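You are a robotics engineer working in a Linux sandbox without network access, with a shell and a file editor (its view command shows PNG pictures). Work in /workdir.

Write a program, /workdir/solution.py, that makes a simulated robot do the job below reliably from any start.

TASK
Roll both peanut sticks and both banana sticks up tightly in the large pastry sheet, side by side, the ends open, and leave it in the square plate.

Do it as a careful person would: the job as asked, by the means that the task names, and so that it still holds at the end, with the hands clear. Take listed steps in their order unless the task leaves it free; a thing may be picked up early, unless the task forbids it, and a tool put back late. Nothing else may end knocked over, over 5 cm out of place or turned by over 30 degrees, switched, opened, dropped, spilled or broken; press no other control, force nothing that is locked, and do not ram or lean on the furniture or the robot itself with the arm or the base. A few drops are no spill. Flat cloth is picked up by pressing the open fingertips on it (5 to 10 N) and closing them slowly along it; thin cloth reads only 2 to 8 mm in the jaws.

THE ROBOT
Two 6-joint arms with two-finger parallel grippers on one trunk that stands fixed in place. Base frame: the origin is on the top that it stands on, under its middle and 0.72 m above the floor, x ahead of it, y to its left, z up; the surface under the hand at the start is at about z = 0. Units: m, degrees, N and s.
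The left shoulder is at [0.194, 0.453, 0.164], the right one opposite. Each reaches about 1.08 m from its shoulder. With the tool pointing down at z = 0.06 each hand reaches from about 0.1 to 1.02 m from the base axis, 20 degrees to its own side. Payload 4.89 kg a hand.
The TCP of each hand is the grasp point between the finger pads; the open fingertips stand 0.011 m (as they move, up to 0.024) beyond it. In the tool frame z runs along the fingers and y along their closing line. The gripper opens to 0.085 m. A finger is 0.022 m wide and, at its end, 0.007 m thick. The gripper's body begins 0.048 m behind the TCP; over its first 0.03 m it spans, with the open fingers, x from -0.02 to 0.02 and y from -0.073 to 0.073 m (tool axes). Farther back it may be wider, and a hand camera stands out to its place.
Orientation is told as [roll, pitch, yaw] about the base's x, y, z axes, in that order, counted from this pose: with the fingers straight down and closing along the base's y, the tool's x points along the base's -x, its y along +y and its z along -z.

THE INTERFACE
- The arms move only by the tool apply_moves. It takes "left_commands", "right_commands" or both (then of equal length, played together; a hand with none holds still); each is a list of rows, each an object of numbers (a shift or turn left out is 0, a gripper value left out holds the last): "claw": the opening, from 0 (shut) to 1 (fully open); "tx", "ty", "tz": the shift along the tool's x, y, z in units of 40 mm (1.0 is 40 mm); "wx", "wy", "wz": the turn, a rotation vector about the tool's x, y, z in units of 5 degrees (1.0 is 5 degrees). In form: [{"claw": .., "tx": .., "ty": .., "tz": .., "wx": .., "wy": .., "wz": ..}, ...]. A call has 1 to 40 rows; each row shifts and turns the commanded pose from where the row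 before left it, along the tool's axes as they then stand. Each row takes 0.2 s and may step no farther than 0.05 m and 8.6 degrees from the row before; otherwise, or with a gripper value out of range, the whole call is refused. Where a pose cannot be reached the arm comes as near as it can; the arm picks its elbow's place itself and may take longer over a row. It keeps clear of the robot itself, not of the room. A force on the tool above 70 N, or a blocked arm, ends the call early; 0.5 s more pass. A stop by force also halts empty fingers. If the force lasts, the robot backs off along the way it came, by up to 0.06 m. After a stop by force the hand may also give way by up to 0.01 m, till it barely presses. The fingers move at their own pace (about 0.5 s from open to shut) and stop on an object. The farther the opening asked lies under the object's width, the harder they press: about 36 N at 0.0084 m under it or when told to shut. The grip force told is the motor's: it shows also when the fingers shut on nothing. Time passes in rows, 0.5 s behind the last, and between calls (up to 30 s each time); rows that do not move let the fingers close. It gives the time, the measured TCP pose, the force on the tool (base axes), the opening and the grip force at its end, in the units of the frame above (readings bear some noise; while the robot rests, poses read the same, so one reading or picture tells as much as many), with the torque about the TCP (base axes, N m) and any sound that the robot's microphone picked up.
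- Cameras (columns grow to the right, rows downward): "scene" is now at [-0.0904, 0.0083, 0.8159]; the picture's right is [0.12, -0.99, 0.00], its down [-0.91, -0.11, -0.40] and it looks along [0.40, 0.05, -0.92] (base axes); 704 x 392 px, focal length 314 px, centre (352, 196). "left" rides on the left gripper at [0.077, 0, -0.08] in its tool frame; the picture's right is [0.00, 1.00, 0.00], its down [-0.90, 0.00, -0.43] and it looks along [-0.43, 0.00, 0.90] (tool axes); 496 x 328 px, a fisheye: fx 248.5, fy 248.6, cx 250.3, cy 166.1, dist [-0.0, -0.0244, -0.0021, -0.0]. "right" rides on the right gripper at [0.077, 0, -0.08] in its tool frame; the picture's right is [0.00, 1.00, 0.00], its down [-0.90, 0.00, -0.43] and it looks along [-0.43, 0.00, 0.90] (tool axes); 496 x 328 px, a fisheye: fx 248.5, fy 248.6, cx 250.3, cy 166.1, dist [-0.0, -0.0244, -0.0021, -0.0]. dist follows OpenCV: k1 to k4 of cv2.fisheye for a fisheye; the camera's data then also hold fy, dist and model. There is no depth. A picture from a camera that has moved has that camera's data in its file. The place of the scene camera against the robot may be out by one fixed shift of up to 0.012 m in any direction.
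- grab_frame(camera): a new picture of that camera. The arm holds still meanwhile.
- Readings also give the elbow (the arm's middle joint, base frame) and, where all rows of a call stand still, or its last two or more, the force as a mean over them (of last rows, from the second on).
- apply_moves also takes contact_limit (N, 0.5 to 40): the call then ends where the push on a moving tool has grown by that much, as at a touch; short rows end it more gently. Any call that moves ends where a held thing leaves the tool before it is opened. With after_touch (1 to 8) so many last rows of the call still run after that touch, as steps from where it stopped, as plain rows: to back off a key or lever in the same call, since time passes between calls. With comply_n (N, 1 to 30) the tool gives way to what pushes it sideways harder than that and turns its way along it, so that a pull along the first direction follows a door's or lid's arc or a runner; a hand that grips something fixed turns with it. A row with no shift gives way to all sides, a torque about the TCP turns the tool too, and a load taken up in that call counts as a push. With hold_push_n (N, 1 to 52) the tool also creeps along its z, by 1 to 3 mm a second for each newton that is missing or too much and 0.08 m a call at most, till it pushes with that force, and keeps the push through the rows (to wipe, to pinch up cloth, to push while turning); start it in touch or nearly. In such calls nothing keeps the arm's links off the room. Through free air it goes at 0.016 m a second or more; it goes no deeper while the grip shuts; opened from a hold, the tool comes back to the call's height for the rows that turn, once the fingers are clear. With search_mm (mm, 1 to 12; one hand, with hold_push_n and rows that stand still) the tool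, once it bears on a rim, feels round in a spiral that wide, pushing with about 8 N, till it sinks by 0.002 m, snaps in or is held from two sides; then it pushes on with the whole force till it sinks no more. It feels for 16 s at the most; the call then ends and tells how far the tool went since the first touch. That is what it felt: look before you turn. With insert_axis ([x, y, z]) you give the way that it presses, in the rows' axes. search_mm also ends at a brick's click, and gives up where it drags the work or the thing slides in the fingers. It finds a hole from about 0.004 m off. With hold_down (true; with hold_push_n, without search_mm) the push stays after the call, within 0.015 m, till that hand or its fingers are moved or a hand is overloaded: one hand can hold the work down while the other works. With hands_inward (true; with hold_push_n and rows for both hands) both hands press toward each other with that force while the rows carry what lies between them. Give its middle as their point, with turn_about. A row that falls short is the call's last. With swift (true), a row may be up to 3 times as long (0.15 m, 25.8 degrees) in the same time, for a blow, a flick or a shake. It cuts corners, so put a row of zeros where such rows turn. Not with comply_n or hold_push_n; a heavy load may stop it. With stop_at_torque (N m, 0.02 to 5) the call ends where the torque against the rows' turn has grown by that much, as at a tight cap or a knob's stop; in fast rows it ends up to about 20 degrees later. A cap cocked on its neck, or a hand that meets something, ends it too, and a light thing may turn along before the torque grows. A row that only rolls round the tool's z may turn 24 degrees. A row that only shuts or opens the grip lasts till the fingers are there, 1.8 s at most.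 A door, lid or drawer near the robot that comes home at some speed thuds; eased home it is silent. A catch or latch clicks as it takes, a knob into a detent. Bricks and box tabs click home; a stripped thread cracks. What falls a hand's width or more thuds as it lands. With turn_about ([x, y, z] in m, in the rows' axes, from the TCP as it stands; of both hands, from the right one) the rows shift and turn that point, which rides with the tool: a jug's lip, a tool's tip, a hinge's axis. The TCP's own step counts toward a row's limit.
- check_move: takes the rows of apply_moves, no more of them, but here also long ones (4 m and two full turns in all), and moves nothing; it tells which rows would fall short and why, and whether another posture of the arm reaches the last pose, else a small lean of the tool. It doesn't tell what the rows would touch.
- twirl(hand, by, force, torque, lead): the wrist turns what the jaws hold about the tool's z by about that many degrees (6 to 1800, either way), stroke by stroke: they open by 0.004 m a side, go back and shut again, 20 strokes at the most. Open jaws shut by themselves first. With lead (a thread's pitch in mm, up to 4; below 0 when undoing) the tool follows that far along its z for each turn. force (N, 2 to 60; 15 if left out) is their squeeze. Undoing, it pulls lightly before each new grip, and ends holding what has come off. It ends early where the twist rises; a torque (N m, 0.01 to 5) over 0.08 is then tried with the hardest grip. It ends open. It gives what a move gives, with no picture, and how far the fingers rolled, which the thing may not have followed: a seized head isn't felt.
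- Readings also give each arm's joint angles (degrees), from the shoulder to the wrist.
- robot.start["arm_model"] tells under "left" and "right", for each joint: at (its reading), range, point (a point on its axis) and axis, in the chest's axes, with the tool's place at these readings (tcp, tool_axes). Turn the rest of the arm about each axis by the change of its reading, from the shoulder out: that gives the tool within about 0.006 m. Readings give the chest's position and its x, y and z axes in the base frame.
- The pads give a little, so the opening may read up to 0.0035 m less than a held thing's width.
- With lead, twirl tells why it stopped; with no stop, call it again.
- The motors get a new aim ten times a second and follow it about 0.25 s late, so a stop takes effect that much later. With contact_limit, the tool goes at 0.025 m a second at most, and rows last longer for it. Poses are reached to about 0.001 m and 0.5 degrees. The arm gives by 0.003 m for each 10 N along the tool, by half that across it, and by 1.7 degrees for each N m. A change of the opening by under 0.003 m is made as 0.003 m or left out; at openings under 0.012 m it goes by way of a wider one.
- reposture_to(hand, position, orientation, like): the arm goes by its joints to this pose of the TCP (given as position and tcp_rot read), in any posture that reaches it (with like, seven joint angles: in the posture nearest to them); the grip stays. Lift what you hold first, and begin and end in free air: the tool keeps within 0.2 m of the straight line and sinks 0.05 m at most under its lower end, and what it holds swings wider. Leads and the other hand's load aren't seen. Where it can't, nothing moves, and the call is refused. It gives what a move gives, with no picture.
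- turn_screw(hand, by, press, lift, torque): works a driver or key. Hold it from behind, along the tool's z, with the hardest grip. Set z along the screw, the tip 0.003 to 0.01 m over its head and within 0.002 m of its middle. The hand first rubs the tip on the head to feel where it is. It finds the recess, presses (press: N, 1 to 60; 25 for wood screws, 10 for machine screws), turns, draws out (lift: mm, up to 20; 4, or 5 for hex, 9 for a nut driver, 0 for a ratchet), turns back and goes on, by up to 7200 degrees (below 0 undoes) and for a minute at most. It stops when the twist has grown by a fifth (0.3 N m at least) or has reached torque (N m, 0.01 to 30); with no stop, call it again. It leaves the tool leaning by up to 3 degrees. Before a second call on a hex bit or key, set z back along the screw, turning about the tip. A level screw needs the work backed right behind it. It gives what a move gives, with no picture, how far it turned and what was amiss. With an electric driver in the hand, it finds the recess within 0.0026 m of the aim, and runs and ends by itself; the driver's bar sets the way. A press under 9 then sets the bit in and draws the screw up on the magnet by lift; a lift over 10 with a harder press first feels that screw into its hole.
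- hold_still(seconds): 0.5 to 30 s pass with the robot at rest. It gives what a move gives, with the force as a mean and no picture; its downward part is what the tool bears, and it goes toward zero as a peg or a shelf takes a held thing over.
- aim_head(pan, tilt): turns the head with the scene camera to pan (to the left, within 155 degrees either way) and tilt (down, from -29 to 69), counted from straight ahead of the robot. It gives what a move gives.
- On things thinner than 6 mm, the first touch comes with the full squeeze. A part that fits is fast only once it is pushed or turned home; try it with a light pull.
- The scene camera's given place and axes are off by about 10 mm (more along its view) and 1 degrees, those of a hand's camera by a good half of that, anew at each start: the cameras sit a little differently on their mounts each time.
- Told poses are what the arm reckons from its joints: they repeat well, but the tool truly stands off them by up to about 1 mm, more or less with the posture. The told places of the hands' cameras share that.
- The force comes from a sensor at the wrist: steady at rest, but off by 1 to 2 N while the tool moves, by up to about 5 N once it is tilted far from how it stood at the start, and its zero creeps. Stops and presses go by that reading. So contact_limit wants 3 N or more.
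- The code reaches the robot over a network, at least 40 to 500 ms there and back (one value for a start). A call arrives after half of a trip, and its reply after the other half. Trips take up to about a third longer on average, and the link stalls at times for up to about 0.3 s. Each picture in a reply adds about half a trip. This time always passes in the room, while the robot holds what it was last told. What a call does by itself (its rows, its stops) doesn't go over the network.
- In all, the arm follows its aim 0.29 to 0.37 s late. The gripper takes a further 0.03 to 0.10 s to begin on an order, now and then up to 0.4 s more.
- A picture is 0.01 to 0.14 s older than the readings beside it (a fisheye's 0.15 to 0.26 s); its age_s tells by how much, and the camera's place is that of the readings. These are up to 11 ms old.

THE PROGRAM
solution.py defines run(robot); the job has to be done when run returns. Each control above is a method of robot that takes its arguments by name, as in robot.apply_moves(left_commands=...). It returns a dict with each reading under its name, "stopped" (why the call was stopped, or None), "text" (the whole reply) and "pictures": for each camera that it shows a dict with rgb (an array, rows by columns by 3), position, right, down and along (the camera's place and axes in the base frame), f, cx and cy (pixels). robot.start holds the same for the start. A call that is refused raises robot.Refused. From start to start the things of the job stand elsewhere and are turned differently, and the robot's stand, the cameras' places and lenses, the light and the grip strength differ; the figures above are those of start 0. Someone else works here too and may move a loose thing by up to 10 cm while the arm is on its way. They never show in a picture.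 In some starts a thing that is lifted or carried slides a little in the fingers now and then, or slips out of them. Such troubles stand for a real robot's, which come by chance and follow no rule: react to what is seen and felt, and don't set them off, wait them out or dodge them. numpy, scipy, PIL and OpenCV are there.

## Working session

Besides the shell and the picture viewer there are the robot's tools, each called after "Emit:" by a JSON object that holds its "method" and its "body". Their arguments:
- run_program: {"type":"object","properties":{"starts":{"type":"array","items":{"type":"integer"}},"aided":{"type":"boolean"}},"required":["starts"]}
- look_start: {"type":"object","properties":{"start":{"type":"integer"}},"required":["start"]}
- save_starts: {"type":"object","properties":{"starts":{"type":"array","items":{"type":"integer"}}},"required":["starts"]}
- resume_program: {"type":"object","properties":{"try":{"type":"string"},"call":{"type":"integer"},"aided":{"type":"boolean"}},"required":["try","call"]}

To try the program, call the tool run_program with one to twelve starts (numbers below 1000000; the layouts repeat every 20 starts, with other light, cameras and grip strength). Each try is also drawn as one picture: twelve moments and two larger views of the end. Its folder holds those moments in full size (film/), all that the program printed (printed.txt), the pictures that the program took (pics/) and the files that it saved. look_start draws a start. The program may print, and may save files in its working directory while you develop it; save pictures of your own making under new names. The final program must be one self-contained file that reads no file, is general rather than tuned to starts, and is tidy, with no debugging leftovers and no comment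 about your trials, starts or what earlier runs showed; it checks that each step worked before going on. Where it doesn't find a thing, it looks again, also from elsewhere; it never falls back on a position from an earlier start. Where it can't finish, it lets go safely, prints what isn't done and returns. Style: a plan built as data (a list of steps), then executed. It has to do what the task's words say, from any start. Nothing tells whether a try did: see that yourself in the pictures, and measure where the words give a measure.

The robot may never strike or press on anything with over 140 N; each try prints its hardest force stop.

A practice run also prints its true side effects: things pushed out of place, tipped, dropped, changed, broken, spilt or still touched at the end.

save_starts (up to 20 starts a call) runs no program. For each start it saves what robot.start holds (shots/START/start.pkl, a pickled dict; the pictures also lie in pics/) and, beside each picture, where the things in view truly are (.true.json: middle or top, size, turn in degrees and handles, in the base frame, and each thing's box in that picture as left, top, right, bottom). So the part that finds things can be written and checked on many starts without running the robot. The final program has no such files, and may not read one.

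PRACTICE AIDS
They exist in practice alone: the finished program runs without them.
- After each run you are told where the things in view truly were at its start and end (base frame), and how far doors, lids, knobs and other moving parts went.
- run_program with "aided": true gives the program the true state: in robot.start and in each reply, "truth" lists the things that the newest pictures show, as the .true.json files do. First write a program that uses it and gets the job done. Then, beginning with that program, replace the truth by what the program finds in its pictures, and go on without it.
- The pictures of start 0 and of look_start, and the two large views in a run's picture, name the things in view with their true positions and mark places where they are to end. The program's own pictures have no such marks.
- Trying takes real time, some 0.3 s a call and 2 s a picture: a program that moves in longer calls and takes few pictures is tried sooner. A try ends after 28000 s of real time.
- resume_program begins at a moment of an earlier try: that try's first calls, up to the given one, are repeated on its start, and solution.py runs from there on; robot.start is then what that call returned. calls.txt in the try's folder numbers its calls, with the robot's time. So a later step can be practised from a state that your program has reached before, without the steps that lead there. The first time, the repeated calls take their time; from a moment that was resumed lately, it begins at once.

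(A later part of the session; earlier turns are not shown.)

```bash
cd /workdir; cat dev/s/a_base.py; cat dev/s/c_hand.py; cat dev/s/hook.py
```

```text
"""Roll two peanut sticks and two banana sticks up in a pastry sheet and leave the roll in the plate.

The left hand does the work and finds things with its own camera. It lays the sheet so that one end
hangs over the board's edge, crimps a lip into the other, piles the four sticks side by side across
it, winds both ends round them and carries the roll to the plate.

Lengths are in mm, angles in degrees and forces in N; places are given in the base frame.
"""
import re
from collections import namedtuple
from functools import partial
from itertools import combinations_with_replacement, product

import cv2
import numpy as np
from scipy.optimize import least_squares
from scipy.spatial.transform import Rotation

UP = np.array([0.0, 0.0, 1.0])
POINTING_DOWN = np.diag([-1.0, 1.0, -1.0])
OPEN = 85.0
HEAD_ASIDE = {'pan': 60, 'tilt': 60}

SHEET_LENGTH, STICK_LENGTH, STICK_WIDTH = 198.0, 95.0, 16.0
STICK_GRIP = {'peanut': 15.5, 'banana': 15.0}  # opening for each stick at which the jaws hold it gently
STICK_SIGHT = 12.0  # height of the part of a stick that a camera sees from above
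FLOOR, BOARD, SHEET, RIM = 4.0, 8.0, 9.0, 34.0  # heights: tray's and plate's floor, board, sheet, plate's rim
PILE_TOP = SHEET + 2 * STICK_WIDTH
OVERHANG = 11.5  # of the sheet over the board's edge, enough to get a finger under it
LIP = 14.5  # width of the lip that is crimped into the sheet
LIP_LOSS = 13.0  # by which the standing lip makes the sheet look shorter, at the most
INNER_FLAP = 77.0  # goes up one side of the pile, over its top and round the far edge
WIPE = 25.0  # distance from the roll's middle at which a finger wipes the outer flap down
LOOSE = 38.0  # opening that folds the pastry to the sticks but does not press them
ROLL_WIDTH = 34.8  # between jaws that hold it
ROLL_HOLD = 4.0  # height of the fingertips over the underside of the roll that they carry
WIDEST_ROLL = 56.0  # a wider one has come open


class Failed(Exception):
    """A step could not be done."""


# ---------------------------------------------------------------------------------------- geometry

def sin(angle):
    return np.sin(np.radians(angle))


def cos(angle):
    return np.cos(np.radians(angle))


def heading(yaw):
    return np.array([cos(yaw), sin(yaw), 0.0])


def bearing(vector):
    return np.degrees(np.arctan2(vector[1], vector[0]))


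def nearest(angle, to, period=180):
    """The angle that equals the given one, but for whole periods, and lies nearest to another."""
    return to + (angle - to + period / 2) % period - period / 2


def raised(point, z):
    return np.array([point[0], point[1], z], float)


def apart(a, b):
    return np.hypot(a[0] - b[0], a[1] - b[1])


def turn(axis, angle):
    return Rotation.from_rotvec(np.asarray(axis, float) * np.radians(angle)).as_matrix()


class Box(namedtuple('Box', 'centre yaw length width')):
    """A level rectangle whose length runs along its yaw."""

    def local(self, points):
        """Coordinates of the points along and across the box."""
        offset = np.asarray(points)[..., :2] - self.centre[:2]
        return offset @ heading(self.yaw)[:2], offset @ heading(self.yaw + 90)[:2]

    def point(self, along, across=0.0):
        return self.centre + heading(self.yaw) * along + heading(self.yaw + 90) * across

    def outside(self, points):
        """How far the points lie outside the outline; below zero within it."""
        along, across = self.local(points)
        return np.maximum(abs(along) - self.length / 2, abs(across) - self.width / 2)

    def facing(self, yaw):
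        """The same rectangle, with that side as its length which runs nearest to the yaw."""
        new = nearest(self.yaw, yaw, 90)
        if round((new - self.yaw) / 90) % 2:
            return Box(self.centre, new, self.width, self.length)
        return self._replace(yaw=new)


def box_around(points, z):
    centre, (length, width), yaw = cv2.minAreaRect(np.float32(points[:, :2]))
    box = Box(raised(centre, z), yaw, length, width)
    return box if length >= width else box.facing(yaw + 90)



# ------------------------------------------------------------------------------------------ motion

# A pose of the TCP and an opening, to be reached in at least so many rows of at most so many mm.
Aim = namedtuple('Aim', 'position axes opening rows pace', defaults=(OPEN, 1, 40.0))


def pointing(yaw, lean=0.0):
    """The tool's axes with the fingers down; a lean tips the hand's body along the yaw."""
    return turn(UP, yaw) @ turn([0, 1, 0], lean) @ POINTING_DOWN


def finger_reach(opening):
    """How far the fingertips, which swing on links, stand beyond the TCP."""
    return np.sqrt(57.1 ** 2 - (opening / 2 - 5) ** 2) - 32.5


def tips_at(point, axes, opening, **timing):
    """The aim that puts the middle between the fingertips at the point."""
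    return Aim(point - axes[:, 2] * finger_reach(opening), axes, opening, **timing)


def corners_at(point, yaw, lean, opening, **timing):
    """The aim that puts the lowest corners of the leaning fingers on both sides of the point."""
    axes = pointing(yaw, lean)
    return tips_at(point + 3 * heading(yaw) + 11 * axes[:, 0], axes, opening, **timing)


class Section:
    """An upright plane in which the jaws open. Places in it are a distance along its yaw and a height."""

    def __init__(self, origin, yaw):
        self.origin, self.yaw = raised(origin, 0), yaw

    def distance(self, point):
        return (point - self.origin) @ heading(self.yaw)

    def at(self, distance, z, opening, tilt=0.0, finger=0, **timing):
        """The aim with the fingertips there; finger -1 or 1 puts the near or the far one there instead.

        A tilt tips the hand's body toward larger distances.
        """
        tipped = turn(heading(self.yaw + 90), tilt)
        point = self.origin + distance * heading(self.yaw) + z * UP
        point -= finger * opening / 2 * tipped @ heading(self.yaw)
        return tips_at(point, tipped @ pointing(nearest(self.yaw + 90, -30)), opening, **timing)


def split(start, way):
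    """One aim for each row of a way."""
    steps = []
    for aim in way:
        shift = aim.position - start.position
        swing = Rotation.from_matrix(start.axes.T @ aim.axes).as_rotvec(degrees=True)
        most = 23 if np.allclose([*shift, *swing[:2]], 0, atol=1e-7) else 8.4
        count = int(np.ceil(max(aim.rows, np.linalg.norm(shift) / aim.pace, np.linalg.norm(swing) / most) - 1e-6))
        for part in np.arange(1, count + 1) / count:
            axes = start.axes @ Rotation.from_rotvec(swing * part, degrees=True).as_matrix()
            steps.append(Aim(start.position + shift * part, axes, aim.opening))
        start = aim
    return steps


class Hand:
    """One arm, its gripper and its camera."""

    def __init__(self, robot, side):
        self.robot, self.side = robot, side
        self.mount, self.warmth = np.zeros(6), 1.0  # of its camera
        self.reply = robot.start
        self.aim = self.measured(OPEN)

    @property
    def width(self):
        return self.reply[f'{self.side}_width'] * 1000

    @property
    def grip(self):
        return self.reply[f'{self.side}_finger_force']

    @property
    def yaw(self):
        return nearest(bearing(self.aim.axes[:, 1]) - 90, -50, 360)

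    def holds(self):
        return self.grip > 0.7 and self.width > 0.4

    def measured(self, opening):
        axes = Rotation.from_euler('xyz', self.reply[f'{self.side}_tcp_rot'], degrees=True).as_matrix()
        return Aim(np.array(self.reply[f'{self.side}_position']) * 1000, axes @ POINTING_DOWN, opening)

    def commands(self, steps):
        rows = []
        for last, step in zip([self.aim, *steps], steps):
            shift = last.axes.T @ (step.position - last.position) / 40
            swing = Rotation.from_matrix(last.axes.T @ step.axes).as_rotvec(degrees=True) / 5
            values = np.round([*shift, *swing, np.clip(step.opening / OPEN, 0, 1)], 7).tolist()
            rows.append(dict(zip(('tx', 'ty', 'tz', 'wx', 'wy', 'wz', 'claw'), values)))
        return {f'{self.side}_commands': rows}

    def reaches(self, *way):
        steps = split(self.aim, way)
        steps = steps[::-int(np.ceil(len(steps) / 40))][::-1]
        return 'every row is in reach' in self.robot.check_move(**self.commands(steps))['text']

    def move(self, *way, **options):
        """Follow a way. False if it ended early at a touch."""
        steps = split(self.aim, way)
        for _ in range(12):
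            batch, steps = steps[:40], steps[40:]
            self.reply = self.robot.apply_moves(**self.commands(batch), **options)
            stop, short = self.reply['stopped'], 'short by' in self.reply['text']
            row = re.search(r'row (\d+)', stop or '')
            done = min(int(row[1]), len(batch)) if row else len(batch)
            self.settle(batch[done - 1], bool(stop) or short or 'hold_push_n' in options)
            if short:
                raise Failed('a pose was out of reach')
            if stop and 'left the tool' in stop:
                steps = split(self.aim, batch[done:] + steps)
            elif stop and 'contact_limit' in options:
                return False
            elif stop:
                raise Failed(stop)
            if not steps:
                return True
        raise Failed('the arm keeps stopping')

    def set_jaws(self, *openings):
        """Move the jaws alone: only while the hand stands still do they stop exactly."""
        self.move(*(self.aim._replace(opening=opening, rows=2) for opening in openings))

    def settle(self, aim, interrupted):
        """Keep track of the commanded pose, from which the next rows count."""
        measured = self.measured(aim.opening)
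        free = np.linalg.norm(self.reply[f'{self.side}_contact_force']) < 2.5
        astray = (np.linalg.norm(measured.position - aim.position) > 0.9
                  or Rotation.from_matrix(measured.axes.T @ aim.axes).magnitude() > np.radians(0.9))
        self.aim = measured if interrupted or free and astray else aim

    def route(self, aim):
        """A way through free air to the aim, which turns the wrist the way round that its range allows."""
        here = self.aim._replace(opening=aim.opening, rows=1, pace=40.0)
        way = [here._replace(position=raised(here.position, 85))] if here.position[2] < 75 else []
        swing = nearest(bearing(aim.axes[:, 1]) - 90, -50, 360) - self.yaw
        if abs(swing) > 100:
            way += [(way or [here])[0]._replace(axes=turn(UP, swing * part) @ here.axes) for part in (0.5, 1)]
        return [*way, aim]

    def look(self):
        """A picture from the hand's camera, without the parts that the fingers hide."""
        position, axes = self.aim[:2]
        reach, half = finger_reach(self.width), self.width / 2
        profile = ((0, reach), (9, reach), (-2, reach - 36), (24, reach - 36), (20, -50), (-18, -50))
        fingers = [position + np.array([(x, side * (half + y), z) for x in (-12, 12) for y, z in profile]) @ axes.T
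                   for side in (-1, 1)]
        picture = self.robot.grab_frame(camera=self.side)['pictures'][self.side]
        return View(picture, self.mount, self.warmth, fingers)

    def look_from(self, aim):
        """Go there, come to rest and look."""
        self.move(*self.route(aim), aim._replace(rows=2))
        return self.look()

    def look_at(self, point, distance, yaw):
        """Look down on a point, leaning the hand where the arm needs the room; None if out of reach."""
        for lean in (0, 20, 28, 36, 44):
            axes = pointing(yaw, lean)
            aim = Aim(point - axes @ [12, 0, distance], axes)
            if self.reaches(*self.route(aim)):
                return self.look_from(aim)
        return None


# ======== development hooks
import builtins, pickle, sys, traceback, time
_LOG = open('log.txt', 'w')
np.set_printoptions(suppress=True, precision=1, linewidth=200)
def _log(*a): builtins.print(*a, file=_LOG, flush=True)
def print(*a): _log('!!', *a); builtins.print(*a)
def _who(): 
    f = sys._getframe(2); o = []
    while f and f.f_code.co_name not in ('carry_out', 'run') and len(o) < 9:
        if not f.f_code.co_name.startswith(('_', '<')): o.append(f.f_code.co_name)
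        f = f.f_back
    return o[0] + ('<' + o[-1] if len(o) > 1 else '') if o else ''
def _fmt(v):
    if isinstance(v, Box): return f'B({v.centre[0]:.1f},{v.centre[1]:.1f},{v.centre[2]:.0f} y{v.yaw:.1f} {v.length:.1f}x{v.width:.1f})'
    if isinstance(v, (list, tuple)): return '[' + ' '.join(map(_fmt, v)) + ']'
    if isinstance(v, np.ndarray): return str(v) if v.size < 9 else f'<{len(v)}>'
    if isinstance(v, (float, np.floating)): return f'{v:.2f}'
    return str(v)
class _Spy:
    def __init__(s, r): s._r = r; s.n = 0; s.start = r.start; s.Refused = r.Refused; s.truth = None
    def __getattr__(s, name):
        f = getattr(s._r, name)
        def call(**k):
            L = f(**k); s.n += 1
            if name == 'apply_moves':
                h = 'left' if 'left_commands' in k else 'right'
                extra = {a: b for a, b in k.items() if 'commands' not in a}
                _log(f"[{s.n}] {sys._getframe(3 if sys._getframe(2).f_code.co_name in ('set_jaws', 'shut_on_sheet') else 2).f_code.co_name} {h[0]}{len(k[h+'_commands'])} t={L['time_s']} p={np.array(L[h+'_position'])*1000} r={L[h+'_tcp_rot']} F={L[h+'_contact_force']} w={L[h+'_width']*1000:.1f} g={L[h+'_finger_force']}", (L['stopped'] or '')[:110], *[l[:200] for l in L['text'].split('\n') if 'short by' in l or 'sound' in l])
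            elif name == 'check_move':
                if 'every row is in reach' not in L['text']: _log(f'[{s.n}] check<{sys._getframe(2).f_code.co_name}', L['text'][:130].replace('\n', ' '))
            elif name == 'grab_frame':
                s.truth = L.get('truth')
                T = s.truth.get('things') if isinstance(s.truth, dict) else s.truth
                o = []
                for t in T or []:
                    if t['name'].endswith('stick'): o.append(f"{t['name'][0]}{np.array(t['centre'])*1000}y{t['yaw']:.0f}" + (f"/{t['tilt']}" if t['tilt'] > 4 else ''))
                    if t['name'].endswith('sheet'): o.append(str(np.round(np.array(t['own_corners']) * 1000).astype(int).tolist()).replace(' ', ''))
                _log(f'[{s.n}] pic', *o)
            return L
        return call
_look = Hand.look
def _look2(self):
    v = _look(self); name = f"v{self.robot.n:03d}_{_job.step}"
    cv2.imwrite(name + '.png', v.picture['rgb'][:, :, ::-1]); pickle.dump((v.picture, self.mount, v.hidden, self.robot.truth), open(name + '.pkl', 'wb'))
    return v
Hand.look = _look2
_search = Job.search
def _search2(self, what, *a):
    r = _search(self, what, *a); _log('    seen', what, _fmt(r)); return r
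Job.search = _search2
_carry = carry_out
def carry_out(job, step):
    global _job
    _job = job; job.step = step.action.__name__
    _log('==', step.title, 'call', job.robot.n)
    pickle.dump({k: (tuple(v) if isinstance(v, Box) else v) for k, v in dict(vars(job), mount=job.hand.mount, warmth=job.hand.warmth).items() if k not in ('robot', 'hand')}, open(f'state{job.robot.n:03d}.pkl', 'wb'))
    r = _carry(job, step)
    if job.step == 'survey': _log('    mount', job.hand.mount, _fmt(job.board), _fmt(job.plate), 'warmth', _fmt(job.hand.warmth))
    if job.step == 'find_filling': _log('    places', job.stick_places)
    if job.step == 'choose_landing': _log('    landing', _fmt(job.landing))
    return r
_run = run
def run(robot):
    try:
        _run(_Spy(robot))
        h = _job.hand
        if _job.roll is not None and _job.step == 'inspect' and _job.in_plate(_job.roll):
            _job.step = 'endview'; az = nearest(_job.roll.yaw, 123); d = heading(az)
            aim = Aim(raised(_job.roll.centre + d * 90, 90), turn(np.cross(UP, d), 20) @ pointing(az + 180))
            if h.reaches(aim): h.look_from(aim)
    except Exception:
        _log(traceback.format_exc()); raise
```

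```bash
cd /workdir; sed -n 270,342p dev/s/d_job.py
```

```text
                             for distance, opening in ((12.5, 18), (13, 11), (14, 5), (LIP, 0), (LIP, 0))))

    def pluck(self, section):
        """Pick up an end that lies flat: push its edge into a loop with one finger and shut on that."""
        hand, outer = self.hand, partial(section.at, finger=-1)
        hand.move(*hand.route(outer(-4, 60, 40, -4)), outer(-4, 14, 40, -4), outer(-4, BOARD, 40, -4, rows=2))
        hand.move(hand.aim._replace(position=hand.aim.position + 12 * heading(section.yaw), rows=4), hold_push_n=3)
        way = ((8, 40), (10, 30), (12, 20), (14, 12), (16, 7), (18, 3), (20, 0), (20, 0))
        self.shut_on_sheet(*(outer(distance, SHEET + 0.7, opening) for distance, opening in way))

    def wind(self, section, held, top, tilt):
        """Swing the end that is held at that distance up and round the pile, keeping it taut, and let go."""
        hand = self.hand
        side = section.distance(self.pile.centre) - STICK_WIDTH
        radius = side - held
        way = [section.at(side - radius * cos(angle), SHEET + radius * sin(angle), 0, tilt * (1 - angle / 88))
               for angle in (12, 24, 36, 48, 60, 72, 88)]
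        radius -= top - SHEET - 1  # from here on it bends round the pile's upper edge
        z = top + np.clip(34.5 - radius, 4, 8.5)  # the lower finger has to clear the pile
        last = np.degrees(np.arccos((z - top) / radius))
        distance = side + radius * sin(last)
        for tilt in (60, 52, 45, 39, 33, 26, 20, 14, 8):
            if hand.reaches(section.at(side, 70, 0), section.at(distance + 3, z, 0, tilt + 1)):
                break
        way += [section.at(side + radius * sin(angle), top + radius * cos(angle), 0, tilt * angle / last)
                for angle in np.linspace(0, last, 9)[1:]]
        hand.move(*way)
        away = [section.at(distance, z, opening, tilt, 1) for opening in (7, 14)]
        if tilt > 40:
            away += [section.at(distance + 16 * sin(tilt - 10), z + 16 * cos(tilt - 10), 14, tilt - 5, 1, rows=3),
                     section.at(distance + 10, 75, 14)]
        else:
            away += [section.at(distance - 8, z + 13, 28, tilt / 2, -1, rows=3), section.at(distance - 8, 66, 40, 0, -1, rows=3)]
        hand.move(*away)

    def clasp_roll(self, section, z, near, far, slack=0.0):
        """Come down on both sides of the roll, at those distances, and close the jaws on it loosely."""
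        middle, wide = (far - near) / 2, near + far
        self.hand.move(*self.hand.route(section.at(middle, 60, wide)), section.at(middle, 48, wide))
        z += self.descend(section.at(middle, z, wide), slack)
        parts = np.linspace(1, 0, int((wide - LOOSE) / 4) + 1)[1:]
        self.hand.move(*(section.at(middle * part, z, LOOSE + (wide - LOOSE) * part) for part in parts),
                       section.at(0, z, LOOSE))
        return z

    def release_roll(self, section, z):
        """Open so wide that no finger brushes the flap up, and rise."""
        self.hand.move(section.at(0, z, 46), section.at(2, z, 60, rows=2), section.at(2, 60, 60, pace=16))

    def let_go(self):
        """Set down what the jaws carry, open them and rise clear."""
        hand = self.hand
        if hand.holds() and hand.width > 8 and hand.aim.position[2] > 60:
            hand.move(hand.aim._replace(position=raised(hand.aim.position, 25), pace=5.0), contact_limit=5)
        opening = max(hand.aim.opening, hand.width) + (25 if self.roll else 8)
        loose = hand.aim._replace(opening=min(OPEN, opening), rows=2)
        hand.move(loose, loose._replace(position=raised(loose.position, max(loose.position[2], 110)), pace=15.0))

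    # ---- the steps

    def take_position(self):
        """Bring the left hand in over the table and swing the right arm round out of its way."""
        x, y, z = self.hand.aim.position
        places = []
        if y > 720:  # beyond the screen that stands beside the table: clear its rail and go over it
            y = max(y, 990) if z < 380 else y
            places = [(x, y, z), (x, y, 470)]
        places += [(420, 500, 470 if places else max(z, 260)), (380, 250, 260)]
        self.robot.aim_head(**HEAD_ASIDE)
        right = Hand(self.robot, 'right')
        right.move(Aim(np.array([280, -190, 340]), pointing(-20)),
                   *(Aim([60, -420, 340] + 285 * heading(angle), pointing(-20)) for angle in range(65, 146, 20)))
        self.hand.move(*(Aim(np.array(place, float), pointing(0)) for place in places))
```

```bash
cd /workdir; cat dev/s/b_vision.py; ls dev dev/s_066; diff <(sed -n '/def lay_sheet/,/def crimp_lip/p' dev/s_066/d_job.py) <(sed -n '/def lay_sheet/,/def crimp_lip/p' dev/s/d_job.py); diff <(sed -n '/def drag_sheet/,/def smooth_sheet/p' dev/s_066/d_job.py) <(sed -n '/def drag_sheet/,/def smooth_sheet/p' dev/s/d_job.py)
```

```text
# ------------------------------------------------------------------------------------------ vision

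def is_green(hue, saturation, value):
    return saturation * (1 - abs(hue - 120) / 60) > np.where(value > 0.97, 0.045, 0.09)


# Tests on hue (degrees), saturation and value (0 to 1). Glare washes colours out, hence the second bounds.
COLOURS = {
    'board': lambda h, s, v: is_green(h, s, v) & (v > 0.15),
    'plate': lambda h, s, v: (abs(h - 197) < 19) & (s > 0.35) & (v > 0.2),
    'tray': lambda h, s, v: (abs(h - 255) < 32) & (s > 0.1) & (s < 0.62) & (v > 0.15),
    'peanut': lambda h, s, v: (abs(h - 23) < 11) & (s > 0.38) & (v > 0.2),
    'banana': lambda h, s, v: (abs(h - 50) < 14) & (s > np.where(v > 0.97, 0.24, 0.3)) & (v > 0.25),
    'sheet': lambda h, s, v: (s < np.where(abs(h - 45) < 30, 0.33, 0.16)) & ~is_green(h, s, v) & (v > 0.33),
}
BOARD_RED_TO_BLUE = 0.79  # in the light for which these tests are made


def balanced(rgb, warmth):
    """The colours without a cast that has multiplied red by the warmth and divided blue by it."""
    gains = warmth ** np.array([-1.0, 0.0, 1.0])
    brightest, ceiling = rgb.max(2, keepdims=True), 1
    if warmth > 1:  # bright colours may be clipped, and more green or blue would tint them
        ceiling = np.where(brightest < 0.8, 1, np.where(rgb[..., :1] > 0.95 * brightest, brightest, rgb))
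    return np.float32(np.minimum(rgb * gains / gains.min(), ceiling))


class View:
    """A picture and the place of its camera, corrected by a shift and a turn in the camera's axes."""

    def __init__(self, picture, mount=np.zeros(6), warmth=1.0, hidden=()):
        self.picture, self.warmth, self.hidden = picture, warmth, hidden
        told = np.array([picture['right'], picture['down'], picture['along']], float).T
        self.origin = np.array(picture['position']) * 1000 + told @ mount[:3]
        self.axes = told @ Rotation.from_rotvec(np.radians(mount[3:])).as_matrix()
        self.focal = np.array([picture['f'], picture.get('fy', picture['f'])])
        self.middle = np.array([picture['cx'], picture['cy']])
        self.angles = np.linspace(0, 1.45, 600)
        if picture.get('model') == 'fisheye':
            self.radii = self.angles * np.polyval([*picture['dist'][::-1], 1], self.angles ** 2)
        else:
            self.radii = np.tan(self.angles)

    def pixels(self, points):
        seen = (points - self.origin) @ self.axes
        aside = np.hypot(seen[..., 0], seen[..., 1]) + 1e-9
        radius = np.interp(np.arctan2(aside, seen[..., 2]), self.angles, self.radii)
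        return self.middle + self.focal * seen[..., :2] * (radius / aside)[..., None]

    def points(self, pixels, z):
        """Where the rays through the pixels meet the level z."""
        flat = (pixels - self.middle) / self.focal
        radius = np.hypot(flat[..., 0], flat[..., 1]) + 1e-9
        angle = np.interp(radius, self.radii, self.angles)
        rays = np.concatenate([flat * (np.sin(angle) / radius)[..., None], np.cos(angle)[..., None]], -1)
        rays = rays @ self.axes.T
        return self.origin + rays * ((z - self.origin[2]) / rays[..., 2])[..., None]

    def visible(self):
        """The pixels that show the room: inside the lens's circle and not behind a finger."""
        rows, columns = self.picture['rgb'].shape[:2]
        mask = np.zeros((rows, columns), np.uint8)
        mask[1:-1, 1:-1] = 1
        if self.picture.get('model') == 'fisheye':
            y, x = np.mgrid[:rows, :columns]
            mask[np.hypot(x - self.middle[0], y - self.middle[1]) > 0.98 * columns / 2] = 0
        for corners in self.hidden:
            cv2.fillConvexPoly(mask, cv2.convexHull(np.int32(self.pixels(corners))), 0)
        return mask


class Chart:
    """A view redrawn from straight above at the level z, one pixel to the mm, sorted by colour."""

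    def __init__(self, view, centre, z, reach=200):
        self.view, self.z = view, z
        self.corner = np.asarray(centre[:2], float) - reach
        x, y = np.mgrid[:2 * reach, :2 * reach]
        self.places = np.dstack([x + self.corner[0], y + self.corner[1], np.full(x.shape, z)])
        source = np.float32(view.pixels(self.places))
        smooth = cv2.GaussianBlur(balanced(view.picture['rgb'] / 255, view.warmth), (0, 0), 0.7)
        self.rgb = cv2.remap(smooth, source, None, cv2.INTER_LINEAR)
        self.hsv = cv2.cvtColor(self.rgb, cv2.COLOR_RGB2HSV)
        self.visible = cv2.remap(view.visible(), source, None, cv2.INTER_NEAREST) > 0

    def mask(self, *colours):
        return np.any([COLOURS[colour](*cv2.split(self.hsv)) for colour in colours], 0) & self.visible

    def pastry(self):
        """The mask of the sheet and its filling, without the pale fringe that runs along the board's edge."""
        mask = np.uint8(self.mask('sheet', 'peanut', 'banana'))
        return cv2.morphologyEx(mask, cv2.MORPH_OPEN, np.ones((3, 3))) > 0

    def patches(self, mask, least, close=3, thin=3):
        """The mask's patches of at least that area, with gaps closed and slivers cut; largest first."""
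        mask = np.uint8(mask)
        for operation, size in ((cv2.MORPH_CLOSE, close), (cv2.MORPH_OPEN, thin)):
            mask = cv2.morphologyEx(mask, operation, cv2.getStructuringElement(cv2.MORPH_ELLIPSE, (size, size)))
        _, labels, stats, _ = cv2.connectedComponentsWithStats(mask)
        areas = stats[:, cv2.CC_STAT_AREA]
        return [labels == i for i in np.argsort(-areas) if i and areas[i] >= least]

    def outline(self, patch):
        """The points of the patch's outer edge, where that is really seen."""
        contours, _ = cv2.findContours(np.uint8(patch), cv2.RETR_EXTERNAL, cv2.CHAIN_APPROX_NONE)
        y, x = max(contours, key=len)[:, 0].T
        clear = cv2.erode(np.uint8(self.visible), np.ones((7, 7)), borderValue=0)[x, y] > 0
        return self.places[x[clear], y[clear]]

    def seen_whole(self, patch):
        return cv2.erode(np.uint8(self.visible), np.ones((5, 5)), borderValue=0)[patch].all()


def warmth_of(chart, board):
    """How much redder than usual the purest green round a roughly known board looks, or None if there is none."""
    red, green, blue = chart.rgb[(board.outside(chart.places) < 0) & chart.visible].T + 0.01
    impurity = (red + blue) / green
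    pure = (impurity < min(np.percentile(impurity, 20), 1.7)) & (green > blue) if len(green) else []
    return np.sqrt(np.median(red[pure] / blue[pure]) / BOARD_RED_TO_BLUE) if np.sum(pure) > 1000 else None


def spot_board(chart):
    """The board roughly, from the green that shows on both sides of the sheet, or None."""
    greens = [chart.places[patch] for patch in chart.patches(chart.mask('board'), 1500, thin=9)]
    for first, second in combinations_with_replacement(greens, 2):
        box = box_around(np.vstack([first, second]), BOARD)
        if 170 < box.width and box.length < 250:
            return box.facing(0)
    return None


def board_outline(chart):
    """The outline of the board together with the sheet on it, or None."""
    green = chart.mask('board')
    for patch in chart.patches(chart.mask('board', 'sheet'), 15000, close=5, thin=15):
        box = box_around(chart.places[patch], chart.z)
        if 0.1 < green[patch].mean() < 0.8 and 150 < box.width and box.length < 300:
            return chart.outline(patch)
    return None


def find_board(chart, board):
    """Where a board of known size now lies, or None."""
    outline = board_outline(chart)
    if outline is None:
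        return None
    rough = box_around(outline, BOARD)

    def made(x):
        return board._replace(centre=raised(x, BOARD), yaw=x[2])

    fit = min((least_squares(lambda x: made(x).outside(outline), [*box.centre[:2], nearest(box.yaw, 0, 90)],
                             loss='cauchy') for box in (board, rough)), key=lambda fit: fit.cost)
    return made(fit.x) if np.mean(abs(fit.fun) < 4) > 0.5 else None


def calibrate(views, near):
    """How the camera truly sits on the hand, and the board: what makes all views agree. Else None."""
    sights = []
    for view in views:
        outline = board_outline(Chart(view, near, BOARD))
        if outline is not None:
            rough = box_around(outline, BOARD).facing(0)
            along, across = rough.local(outline)
            straight = (abs(along) < rough.length / 2 - 10) | (abs(across) < rough.width / 2 - 10)
            sights.append((view.picture, view.pixels(outline[straight][::3])))
    if len(sights) < 3:
        return None

    def board(x):
        return Box(raised(x[6:], BOARD), *x[8:])

    def misses(x):
        outlines = [View(picture, x[:6]).points(pixels, BOARD) for picture, pixels in sights]
        return np.concatenate([board(x).outside(np.vstack(outlines)), x[:3] / 4, x[3:6] / 0.4])

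    fit = least_squares(misses, [0] * 6 + [*rough.centre[:2], *rough[1:]], loss='soft_l1')
    return (fit.x[:6], board(fit.x)) if np.median(abs(fit.fun)) < 1 else None


def pastry_outline(chart, near, within=70):
    """The outline of the largest piece of pastry near a point, with whatever lies on it, or None."""
    for patch in chart.patches(chart.pastry(), 3500, close=9, thin=13):
        points = chart.places[patch]
        if np.hypot(*(points - near)[:, :2].T).min() < within and chart.mask('sheet')[patch].mean() > 0.5:
            outline = chart.outline(patch)
            if len(outline) > 200:
                return outline
    return None


def long_sides(outline):
    """The strip between the two parallel lines on which most of an outline lies."""
    middle = outline.mean(0)
    best = (0, None)
    for yaw in np.arange(0, 180, 1.0):
        votes, edges = np.histogram((outline - middle) @ heading(yaw + 90), np.arange(-150, 151))
        votes = np.convolve(votes, [1, 2, 2, 1], 'same')
        low, high = np.argmax(votes[:140]), 160 + np.argmax(votes[160:])
        if votes[low] * votes[high] > best[0]:
            centre = middle + heading(yaw + 90) * (edges[low] + edges[high]) / 2
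            best = (votes[low] * votes[high], Box(centre, yaw, 0, high - low))
    rough = best[1]
    sides = outline[abs(abs(rough.local(outline)[1]) - rough.width / 2) < 4]

    def made(x):
        return Box(rough.point(0, x[0]), x[1], 0, x[2])

    return made(least_squares(lambda x: abs(made(x).local(sides)[1]) - x[2] / 2, [0, rough.yaw, rough.width],
                              loss='cauchy', f_scale=0.7).x)


def with_ends(strip, outline):
    """The strip cut off where its middle line leaves the outline, or None if an end is hidden."""
    along, across = strip.local(outline)
    ends = [along[(abs(across) < 14) & (along * side > 0)] for side in (-1, 1)]
    if min(map(len, ends)) < 10:
        return None
    low, high = map(np.median, ends)
    return strip._replace(centre=strip.point((low + high) / 2), length=high - low)


def find_sheet(chart, near):
    """The spread sheet and whether it has a lip, to which its yaw then points; or None."""
    outline = pastry_outline(chart, near)
    sheet = None if outline is None else with_ends(long_sides(outline), outline)
    if sheet is None or not (105 < sheet.width < 145 and 160 < sheet.length < 225):
        return None
    along, across = sheet.local(outline)
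    dents = []  # a lip stands farther in at its middle than near its corners
    for side in (-1, 1):
        corners = side * along[(side * along > 60) & (abs(abs(across) - 0.38 * sheet.width) < 8)]
        dents.append(np.median(corners) - sheet.length / 2 if len(corners) else 0)
    return sheet._replace(yaw=sheet.yaw + 180 * (dents[0] > dents[1])), max(dents) > 3.5


def find_roll(chart, near, within):
    """The rolled-up sheet at its whole width, with any flap or stick that has come loose, or None."""
    for patch in chart.patches(chart.pastry(), 3500, close=7, thin=25):
        outline = chart.outline(patch)
        if chart.seen_whole(patch) and apart(outline.mean(0), near) < within:
            roll = with_ends(long_sides(outline), outline)
            if roll and roll.width > 30 and 100 < roll.length < 155:
                low, high = np.percentile(roll.local(outline)[1], [4, 96])
                return roll._replace(centre=roll.point(0, (low + high) / 2), width=high - low)
    return None


def find_plate(chart):
    """The plate's rim, fitted as a square with rounded corners, or None."""
    for patch in chart.patches(chart.mask('plate'), 15000, close=5, thin=9):
        outline = chart.outline(patch)
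        hull = cv2.convexHull(np.float32(outline[:, :2]))
        outline = outline[[cv2.pointPolygonTest(hull, tuple(point), True) < 3 for point in outline[:, :2]]]

        def misses(x):
            along, across = Box(raised(x, 0), x[2], 0, 0).local(outline)
            return (abs(along) ** x[4] + abs(across) ** x[4]) ** (1 / x[4]) - x[3] / 2

        rough = box_around(outline, chart.z)
        fit = min((least_squares(misses, [*rough.centre[:2], yaw, rough.length, 3], loss='cauchy', f_scale=2,
                                 bounds=([-np.inf] * 4 + [2.3], [np.inf] * 4 + [8])) for yaw in (0, 30, 60)),
                  key=lambda fit: fit.cost)
        if 200 < fit.x[3] < 340 and np.mean(abs(fit.fun) < 4) > 0.7:
            return Box(raised(fit.x, FLOOR), nearest(fit.x[2], 0, 90), fit.x[3], fit.x[3])
    return None


def plate_contents(chart, plate):
    """The points of the plate's well on which something lies."""
    well = np.hypot(*plate.local(chart.places)) < 0.36 * plate.length
    patches = chart.patches(well & chart.visible & ~chart.mask('plate'), 150, thin=5)
    return chart.places[np.any(patches, 0)] if patches else np.zeros((0, 3))


def stick_from(points):
    """The straight bar that a cloud of points makes."""
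    middle = points.mean(0)
    direction = np.linalg.eigh(np.cov(points[:, :2].T))[1][:, 1]
    bar = Box(middle, nearest(bearing(direction), 0), 0, 0)
    along, across = bar.local(points)
    low, high = np.percentile(along, [1, 99])
    return Box(bar.point((low + high) / 2), bar.yaw, (high - low) / 0.98, across.std() * 12 ** 0.5)


def two_sticks_from(points):
    """The two bars that best make up a cloud of points."""
    along, across = stick_from(points).local(points)
    choices = []
    for first in (across > 0, along > 0, along * across > 0):
        for _ in range(5):
            if not 0.2 < first.mean() < 0.8:
                break
            bars = [stick_from(points[first]), stick_from(points[~first])]
            out = [bar._replace(length=STICK_LENGTH - STICK_WIDTH, width=0).outside(points) for bar in bars]
            first = out[0] < out[1]
        else:
            choices.append((np.mean(np.minimum(*out) ** 2), bars))
    return min(choices, key=lambda choice: choice[0])[1] if choices else []


def ground_under(chart, stick):
    """The height of what a stick lies on, told from the colour around it."""
    ring = (abs(stick.outside(chart.places) - 6) < 3) & chart.visible
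    shares = {FLOOR: chart.mask('tray')[ring].mean(), SHEET: chart.mask('board', 'sheet')[ring].mean(), 0.0: 0.2}
< truncated lines 307-503 >
... 4) + 2)[1:]
<         self.hand.move(*(section.at(middle * part, z, ajar.opening * (1 - part) + wide * part) for part in parts), ajar)
<         self.hand.set_jaws(LOOSE)
<         return z
< 
<     def release_roll(self, section, z):
<         """Open so wide that no finger brushes the flap up, and rise."""
<         self.hand.move(section.at(0, z, 46), section.at(2, z, 60, rows=2), section.at(2, 60, 60, pace=16))
< 
<     def let_go(self):
<         """Set down what the jaws carry, open them and rise clear."""
<         hand = self.hand
<         if hand.holds() and hand.width > 8 and hand.aim.position[2] > 60:
<             hand.move(hand.aim._replace(position=raised(hand.aim.position, 25), pace=5.0), contact_limit=5)
<         opening = max(hand.aim.opening, hand.width) + (25 if self.roll else 8)
<         loose = hand.aim._replace(opening=min(OPEN, opening), rows=2)
<         hand.move(loose, loose._replace(position=raised(loose.position, max(loose.position[2], 110)), pace=15.0))
< 
<     # ---- the steps
< 
<     def take_position(self):
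<         """Bring the left hand in over the table and swing the right arm round out of its way."""
<         x, y, z = self.hand.aim.position
<         places = []
<         if y > 720:  # beyond the screen that stands beside the table: clear its rail and go over it
<             y = max(y, 990) if z < 380 else y
<             places = [(x, y, z), (x, y, 470)]
<         places += [(420, 500, 470 if places else max(z, 260)), (380, 250, 260)]
<         self.robot.aim_head(**HEAD_ASIDE)
<         right = Hand(self.robot, 'right')
<         right.move(Aim(np.array([280, -190, 340]), pointing(-20)),
<                    *(Aim([60, -420, 340] + 285 * heading(angle), pointing(-20)) for angle in range(65, 146, 20)))
<         self.hand.move(*(Aim(np.array(place, float), pointing(0)) for place in places))
< 
<     def survey(self):
<         """Find the board and the plate, and calibrate the hand's camera on the board."""
<         for view in self.scene_views():
<             self.board = spot_board(Chart(view, [380, 0], BOARD, 450))
<             self.plate = find_plate(Chart(view, [380, 0], RIM, 450))
<             if self.board and self.plate:
<                 break
<         else:
<             raise Failed('the board and the plate are not to be seen')
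<         rough = self.board
<         board = self.search('the board', lambda view: spot_board(Chart(view, rough.centre, BOARD, 260)),
<                             rough.centre, 215, rough.yaw)
<         views = []
<         for aside, swing, z in ((0, -180, 190), (0, -90, 150), (-55, 0, 170), (55, 0, 200)):
<             aim = Aim(raised(board.point(0, aside), z + 15 * self.attempt), pointing(board.yaw + swing))
<             if self.hand.reaches(*self.hand.route(aim)):
<                 views.append(self.hand.look_from(aim))
<         result = calibrate(views, board.centre)
<         if result is None:
<             raise Failed('the views of the board do not agree')
<         self.hand.mount, self.board = result
< 
<     def find_filling(self):
<         """Note roughly where the sticks lie, looking round the board if need be."""
<         for azimuth, distance in ((90, 55), (90, 150), (45, 150), (-90, 120), (-45, 150), (0, 100)):
<             point = self.board.centre + distance * heading(self.board.yaw + azimuth)
<             view = self.hand.look_at(point, 190, self.board.yaw)
<             for kind in {'peanut', 'banana'} - set(self.stick_places) if view else ():
<                 sticks = find_sticks(Chart(view, point, FLOOR + STICK_SIGHT, 330), kind, lambda bar: None)
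<                 sticks = sorted(sticks, key=lambda stick: stick.centre[2] != FLOOR)[:2]
<                 if len(sticks) == 2:
<                     self.stick_places[kind] = (sticks[0].centre + sticks[1].centre) / 2
<             if len(self.stick_places) == 2:
<                 return
<         raise Failed('the sticks are not all to be seen')
< 
<     def lay_sheet(self):
<         """Slide the sheet until it lies across the board with a plain end hanging over the right edge."""
<         for slides in range(6):
<             self.see_sheet()
<             end = self.sheet.point(-self.sheet.length / 2)
<             angle = nearest(self.board.yaw + 90 - self.sheet.yaw, -60, 360)
<             allowed = 1 if slides < 3 else 1.6
<             if abs(self.board.local(end)[0]) > 14 * allowed or abs(angle) > (4 if self.has_lip else 7) * allowed:
<                 length = min(self.sheet.length, SHEET_LENGTH)
<                 self.slide_sheet(self.board.point(0, (length - self.board.width) / 2 - OVERHANG), angle)
<             elif abs(self.overhang(end) - OVERHANG) > 2.5 * allowed:
<                 self.pull_sheet(self.overhang(end) - OVERHANG)
<             else:
<                 return
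<         raise Failed('the sheet does not follow the fingers')
< 
<     def crimp_lip(self):
<         """Fold the hanging end up so that it stays standing and can be gripped from above later."""
<         if self.attempt:
<             self.lay_sheet()
<         if self.has_lip:
<             return
<         section = self.from_hanging_end()
<         self.scoop(section)
<         self.hand.move(section.at(14, 17, 0, -18, rows=3), section.at(15, 15, 0, rows=3),
<                        section.at(15, BOARD, 0, rows=3), section.at(15, BOARD, 0, rows=2))
<         self.hand.move(*(section.at(15, 10, opening) for opening in (0, 10, 26, 26)), section.at(15, 60, 26, rows=3))
<         self.has_lip = True
<         self.see_sheet()
<         if not self.has_lip:
<             raise Failed('the lip did not stay up')
< 
<     def lay_pair(self, kind, layer):
<         """Lay both sticks of a kind side by side across the sheet, as the pile's lower or upper layer."""
<         if layer == 0:
<             if self.attempt:
<                 self.see_sheet()
<             centre = self.sheet.point(self.sheet.length / 2 - INNER_FLAP - STICK_WIDTH)
<             self.pile = Box(raised(centre, SHEET), nearest(self.sheet.yaw + 90, 0), STICK_LENGTH, 2 * STICK_WIDTH)
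<         goal = self.pile._replace(centre=self.pile.centre + layer * STICK_WIDTH * UP)
<         for moves in range(3):
<             sticks = self.see_sticks(kind, self.stick_places[kind])
<             self.stick_places[kind] = (sticks[0].centre + sticks[1].centre) / 2
<             pair = side_by_side(sticks)
<             if pair is None:
<                 self.pair_up(kind, sticks)
<                 continue
<             along, across = goal.local(pair.centre)
<             if abs(along) < 7 and abs(across) < 4.5 and pair.width < 42 and abs(nearest(pair.yaw - goal.yaw, 0)) < 7:
<                 return
<             self.shift_sticks(kind, 2, pair, goal)
<             self.stick_places[kind] = goal.centre
<         raise Failed(f'the {kind} sticks do not lie on the pile yet')
< 
<     def wind_inner_flap(self):
<         """Take the sheet by its lip and wind that end over the pile."""
<         reach = self.see_end(1)
<         if reach < 55:  # it has bunched up beside the pile
<             section = Section(self.pile.centre, self.pile.yaw + 90)
<             self.release_roll(section, self.clasp_roll(section, SHEET + 3, 24, reach + 5))
<         elif self.attempt < 3:
<             unfolded = np.clip(INNER_FLAP + STICK_WIDTH, reach, reach + LIP)
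<             section = Section(self.pile.point(0, unfolded), self.pile.yaw - 90)
<             self.pinch_lip(section, SHEET + 2 - 0.7 * self.attempt)
<             self.wind(section, LIP, PILE_TOP, 0)
<         else:
<             section = Section(self.pile.point(0, reach), self.pile.yaw - 90)
<             self.pluck(section)
<             self.wind(section, 20, PILE_TOP, 0)
<         _, spread, bare = self.see_pile()
<         if spread > 40 or bare > 0.6 and reach >= 55:
<             raise Failed('the inner flap does not lie over the sticks')
< 
<     def wind_outer_flap(self):
<         """Take the hanging end and wind it round the pile and the inner flap."""
<         reach = self.see_end(-1)
<         excess = self.overhang(self.pile.point(0, -reach)) - OVERHANG
<         if reach > 85 and abs(excess) > (2 if self.attempt else 4):
<             self.slide_pile(excess)
<             reach = self.see_end(-1)
<         section = Section(self.pile.point(0, -reach), self.pile.yaw + 90)
<         if self.overhang(section.origin) > 5 and self.attempt < 3:
<             self.scoop(section)
<             self.wind(section, 12, PILE_TOP + 1, -35)
<         elif reach > 55:
<             self.pluck(section)
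<             self.wind(section, 20, PILE_TOP + 1, 0)
<         spread, _, bare = self.see_pile()
<         if spread > 36 or bare > 0.6:
<             raise Failed('the outer flap does not lie round the roll')
<         self.roll = self.pile._replace(centre=raised(self.pile.centre, BOARD))
< 
<     def close_roll(self):
<         """Should the inner flap have fallen open meanwhile, wind it on the outside."""
<         if self.see_pile()[1] > 48:
<             self.roll = self.roll._replace(yaw=self.pile.yaw + 180)
<             self.wind_inner_flap()
< 
<     def tighten(self):
<         """Wipe the outer flap down near both ends of the roll, without a squeeze that would push the sticks out."""
<         near, far, slack = (*self.clear_of(self.see_roll()), 12) if self.attempt else (31, WIPE, 0)
<         for along in (-40, 40):
<             section, z = Section(self.roll.point(along), self.roll.yaw + 90), self.roll.centre[2] + 4
<             if self.hand.reaches(*self.hand.route(section.at(-3, 60, 56)), section.at(0, z, 36)):
<                 self.release_roll(section, self.clasp_roll(section, z, near, far, slack))
< 
<     def choose_landing(self):
<         """Find a place in the plate's well that keeps clear of what lies there already."""
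<         def finder(view):
<             plate = find_plate(Chart(view, self.plate.centre, RIM, 280))
<             return plate and (plate, plate_contents(Chart(view, plate.centre, FLOOR + 5), plate))
< 
<         self.plate, contents = self.search('the plate', finder, self.plate.centre, 230, -30)
<         centre, yaw = self.plate.centre, -45
<         if len(contents):
<             yaw = nearest(bearing(contents.mean(0) - centre) + 90, -30)
<             gaps = Box(centre, yaw, 0, 0).local(contents)[1]
<             centre = centre - np.sign(gaps.mean()) * np.clip(48 - abs(gaps).min(), 0, 16) * heading(yaw + 90)
<         self.landing = Box(centre, yaw, 0, 0)
< 
<     def in_plate(self, roll):
<         return apart(roll.centre, self.plate.centre) < 30
< 
<     def carry_roll(self, opening):
<         """Carry the roll to its landing place, following the plate if that has been moved, and set it down."""
<         hand = self.hand
<         way = [hand.aim._replace(position=hand.aim.position + 40 * UP, rows=3)]
<         for z in (60, 150, 60, 150):
<             over = Section(self.landing.centre, self.landing.yaw + 90).at(0, z, opening)
<             hand.move(*way, over, over)
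<             way = []
<             plate = find_plate(Chart(hand.look(), self.plate.centre, RIM, 300))
<             if plate and apart(plate.centre, self.plate.centre) < 15:
<                 break
<             if plate:
<                 self.landing = self.landing._replace(centre=self.landing.centre + plate.centre - self.plate.centre)
<                 self.plate = self.plate._replace(centre=plate.centre)
<         self.roll = self.landing
<         section = Section(self.landing.centre, self.landing.yaw + 90)
<         z = FLOOR + ROLL_HOLD - 0.2
<         hand.move(section.at(0, 40, opening))
<         self.release_roll(section, z + self.descend(section.at(0, z, opening)))
< 
<     def serve(self):
<         """Clasp the roll in the middle, which also presses the outer flap home, and put it in the plate."""
<         outline = self.see_roll()
<         if self.in_plate(outline):
<             return
<         section = Section(self.roll.centre, self.roll.yaw + 90)
<         near, far = self.clear_of(outline)
<         self.clasp_roll(section, self.roll.centre[2] + ROLL_HOLD, near, far if self.attempt else WIPE, 12)
<         narrowest = min(ROLL_GRIP) - 1 - self.attempt  # jaws that close farther are making the pile buckle
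<         opening = self.squeeze(max(ROLL_GRIP) - 5 / self.stiffness, (3.2, 8.8), narrowest)
<         self.try_lift()
<         self.carry_roll(opening)
<         if not self.in_plate(self.see_roll()):
<             raise Failed('the roll does not lie in the plate')
< 
<     def inspect(self):
<         """Make sure that the roll has stayed closed, and else tighten it again."""
<         if self.attempt:
<             self.tighten()
<         if self.see_roll().width > WIDEST_ROLL:
<             raise Failed('the roll has come open')
< 
< 
< # -------------------------------------------------------------------------------------------- plan
< 
< Step = namedtuple('Step', 'title action arguments attempts')
< 
< PLAN = [
<     Step('bring the arms into position', Job.take_position, (), 1),
<     Step('find the board and the plate', Job.survey, (), 3),
<     Step('find the sticks', Job.find_filling, (), 2),
<     Step('lay the sheet across the board', Job.lay_sheet, (), 2),
<     Step('crimp a lip into the hanging end', Job.crimp_lip, (), 4),
<     Step('turn the sheet round', Job.lay_sheet, (), 2),
<     Step('lay the peanut sticks on the sheet', Job.lay_pair, ('peanut', 0), 4),
<     Step('lay the banana sticks on them', Job.lay_pair, ('banana', 1), 4),
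<     Step('wind the inner flap round the sticks', Job.wind_inner_flap, (), 4),
<     Step('wind the outer flap round them', Job.wind_outer_flap, (), 4),
<     Step('close the roll on both sides', Job.close_roll, (), 4),
<     Step('tighten the roll', Job.tighten, (), 2),
<     Step('find room in the plate', Job.choose_landing, (), 2),
<     Step('put the roll in the plate', Job.serve, (), 5),
<     Step('leave the roll tightly closed', Job.inspect, (), 3),
< ]
< 
< 
< def carry_out(job, step):
<     """Try a step until it works; after each failure the hand lets go and rises."""
<     for job.attempt in range(step.attempts):
<         try:
<             step.action(job, *step.arguments)
<             return True
<         except (Failed, job.robot.Refused) as trouble:
<             print(f'Could not {step.title}: {trouble}.')
<         try:
<             job.let_go()
<         except (Failed, job.robot.Refused) as trouble:
<             print(f'Could not draw back: {trouble}.')
<     return False
< 
< 
< def run(robot):
<     job = Job(robot)
<     for number, step in enumerate(PLAN):
<         if not carry_out(job, step):
<             print('Not done: ' + '; '.join(step.title for step in PLAN[number:]) + '.')
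<             return
<     print('The roll lies in the plate.')
---
>     def smooth_sheet(self):
```

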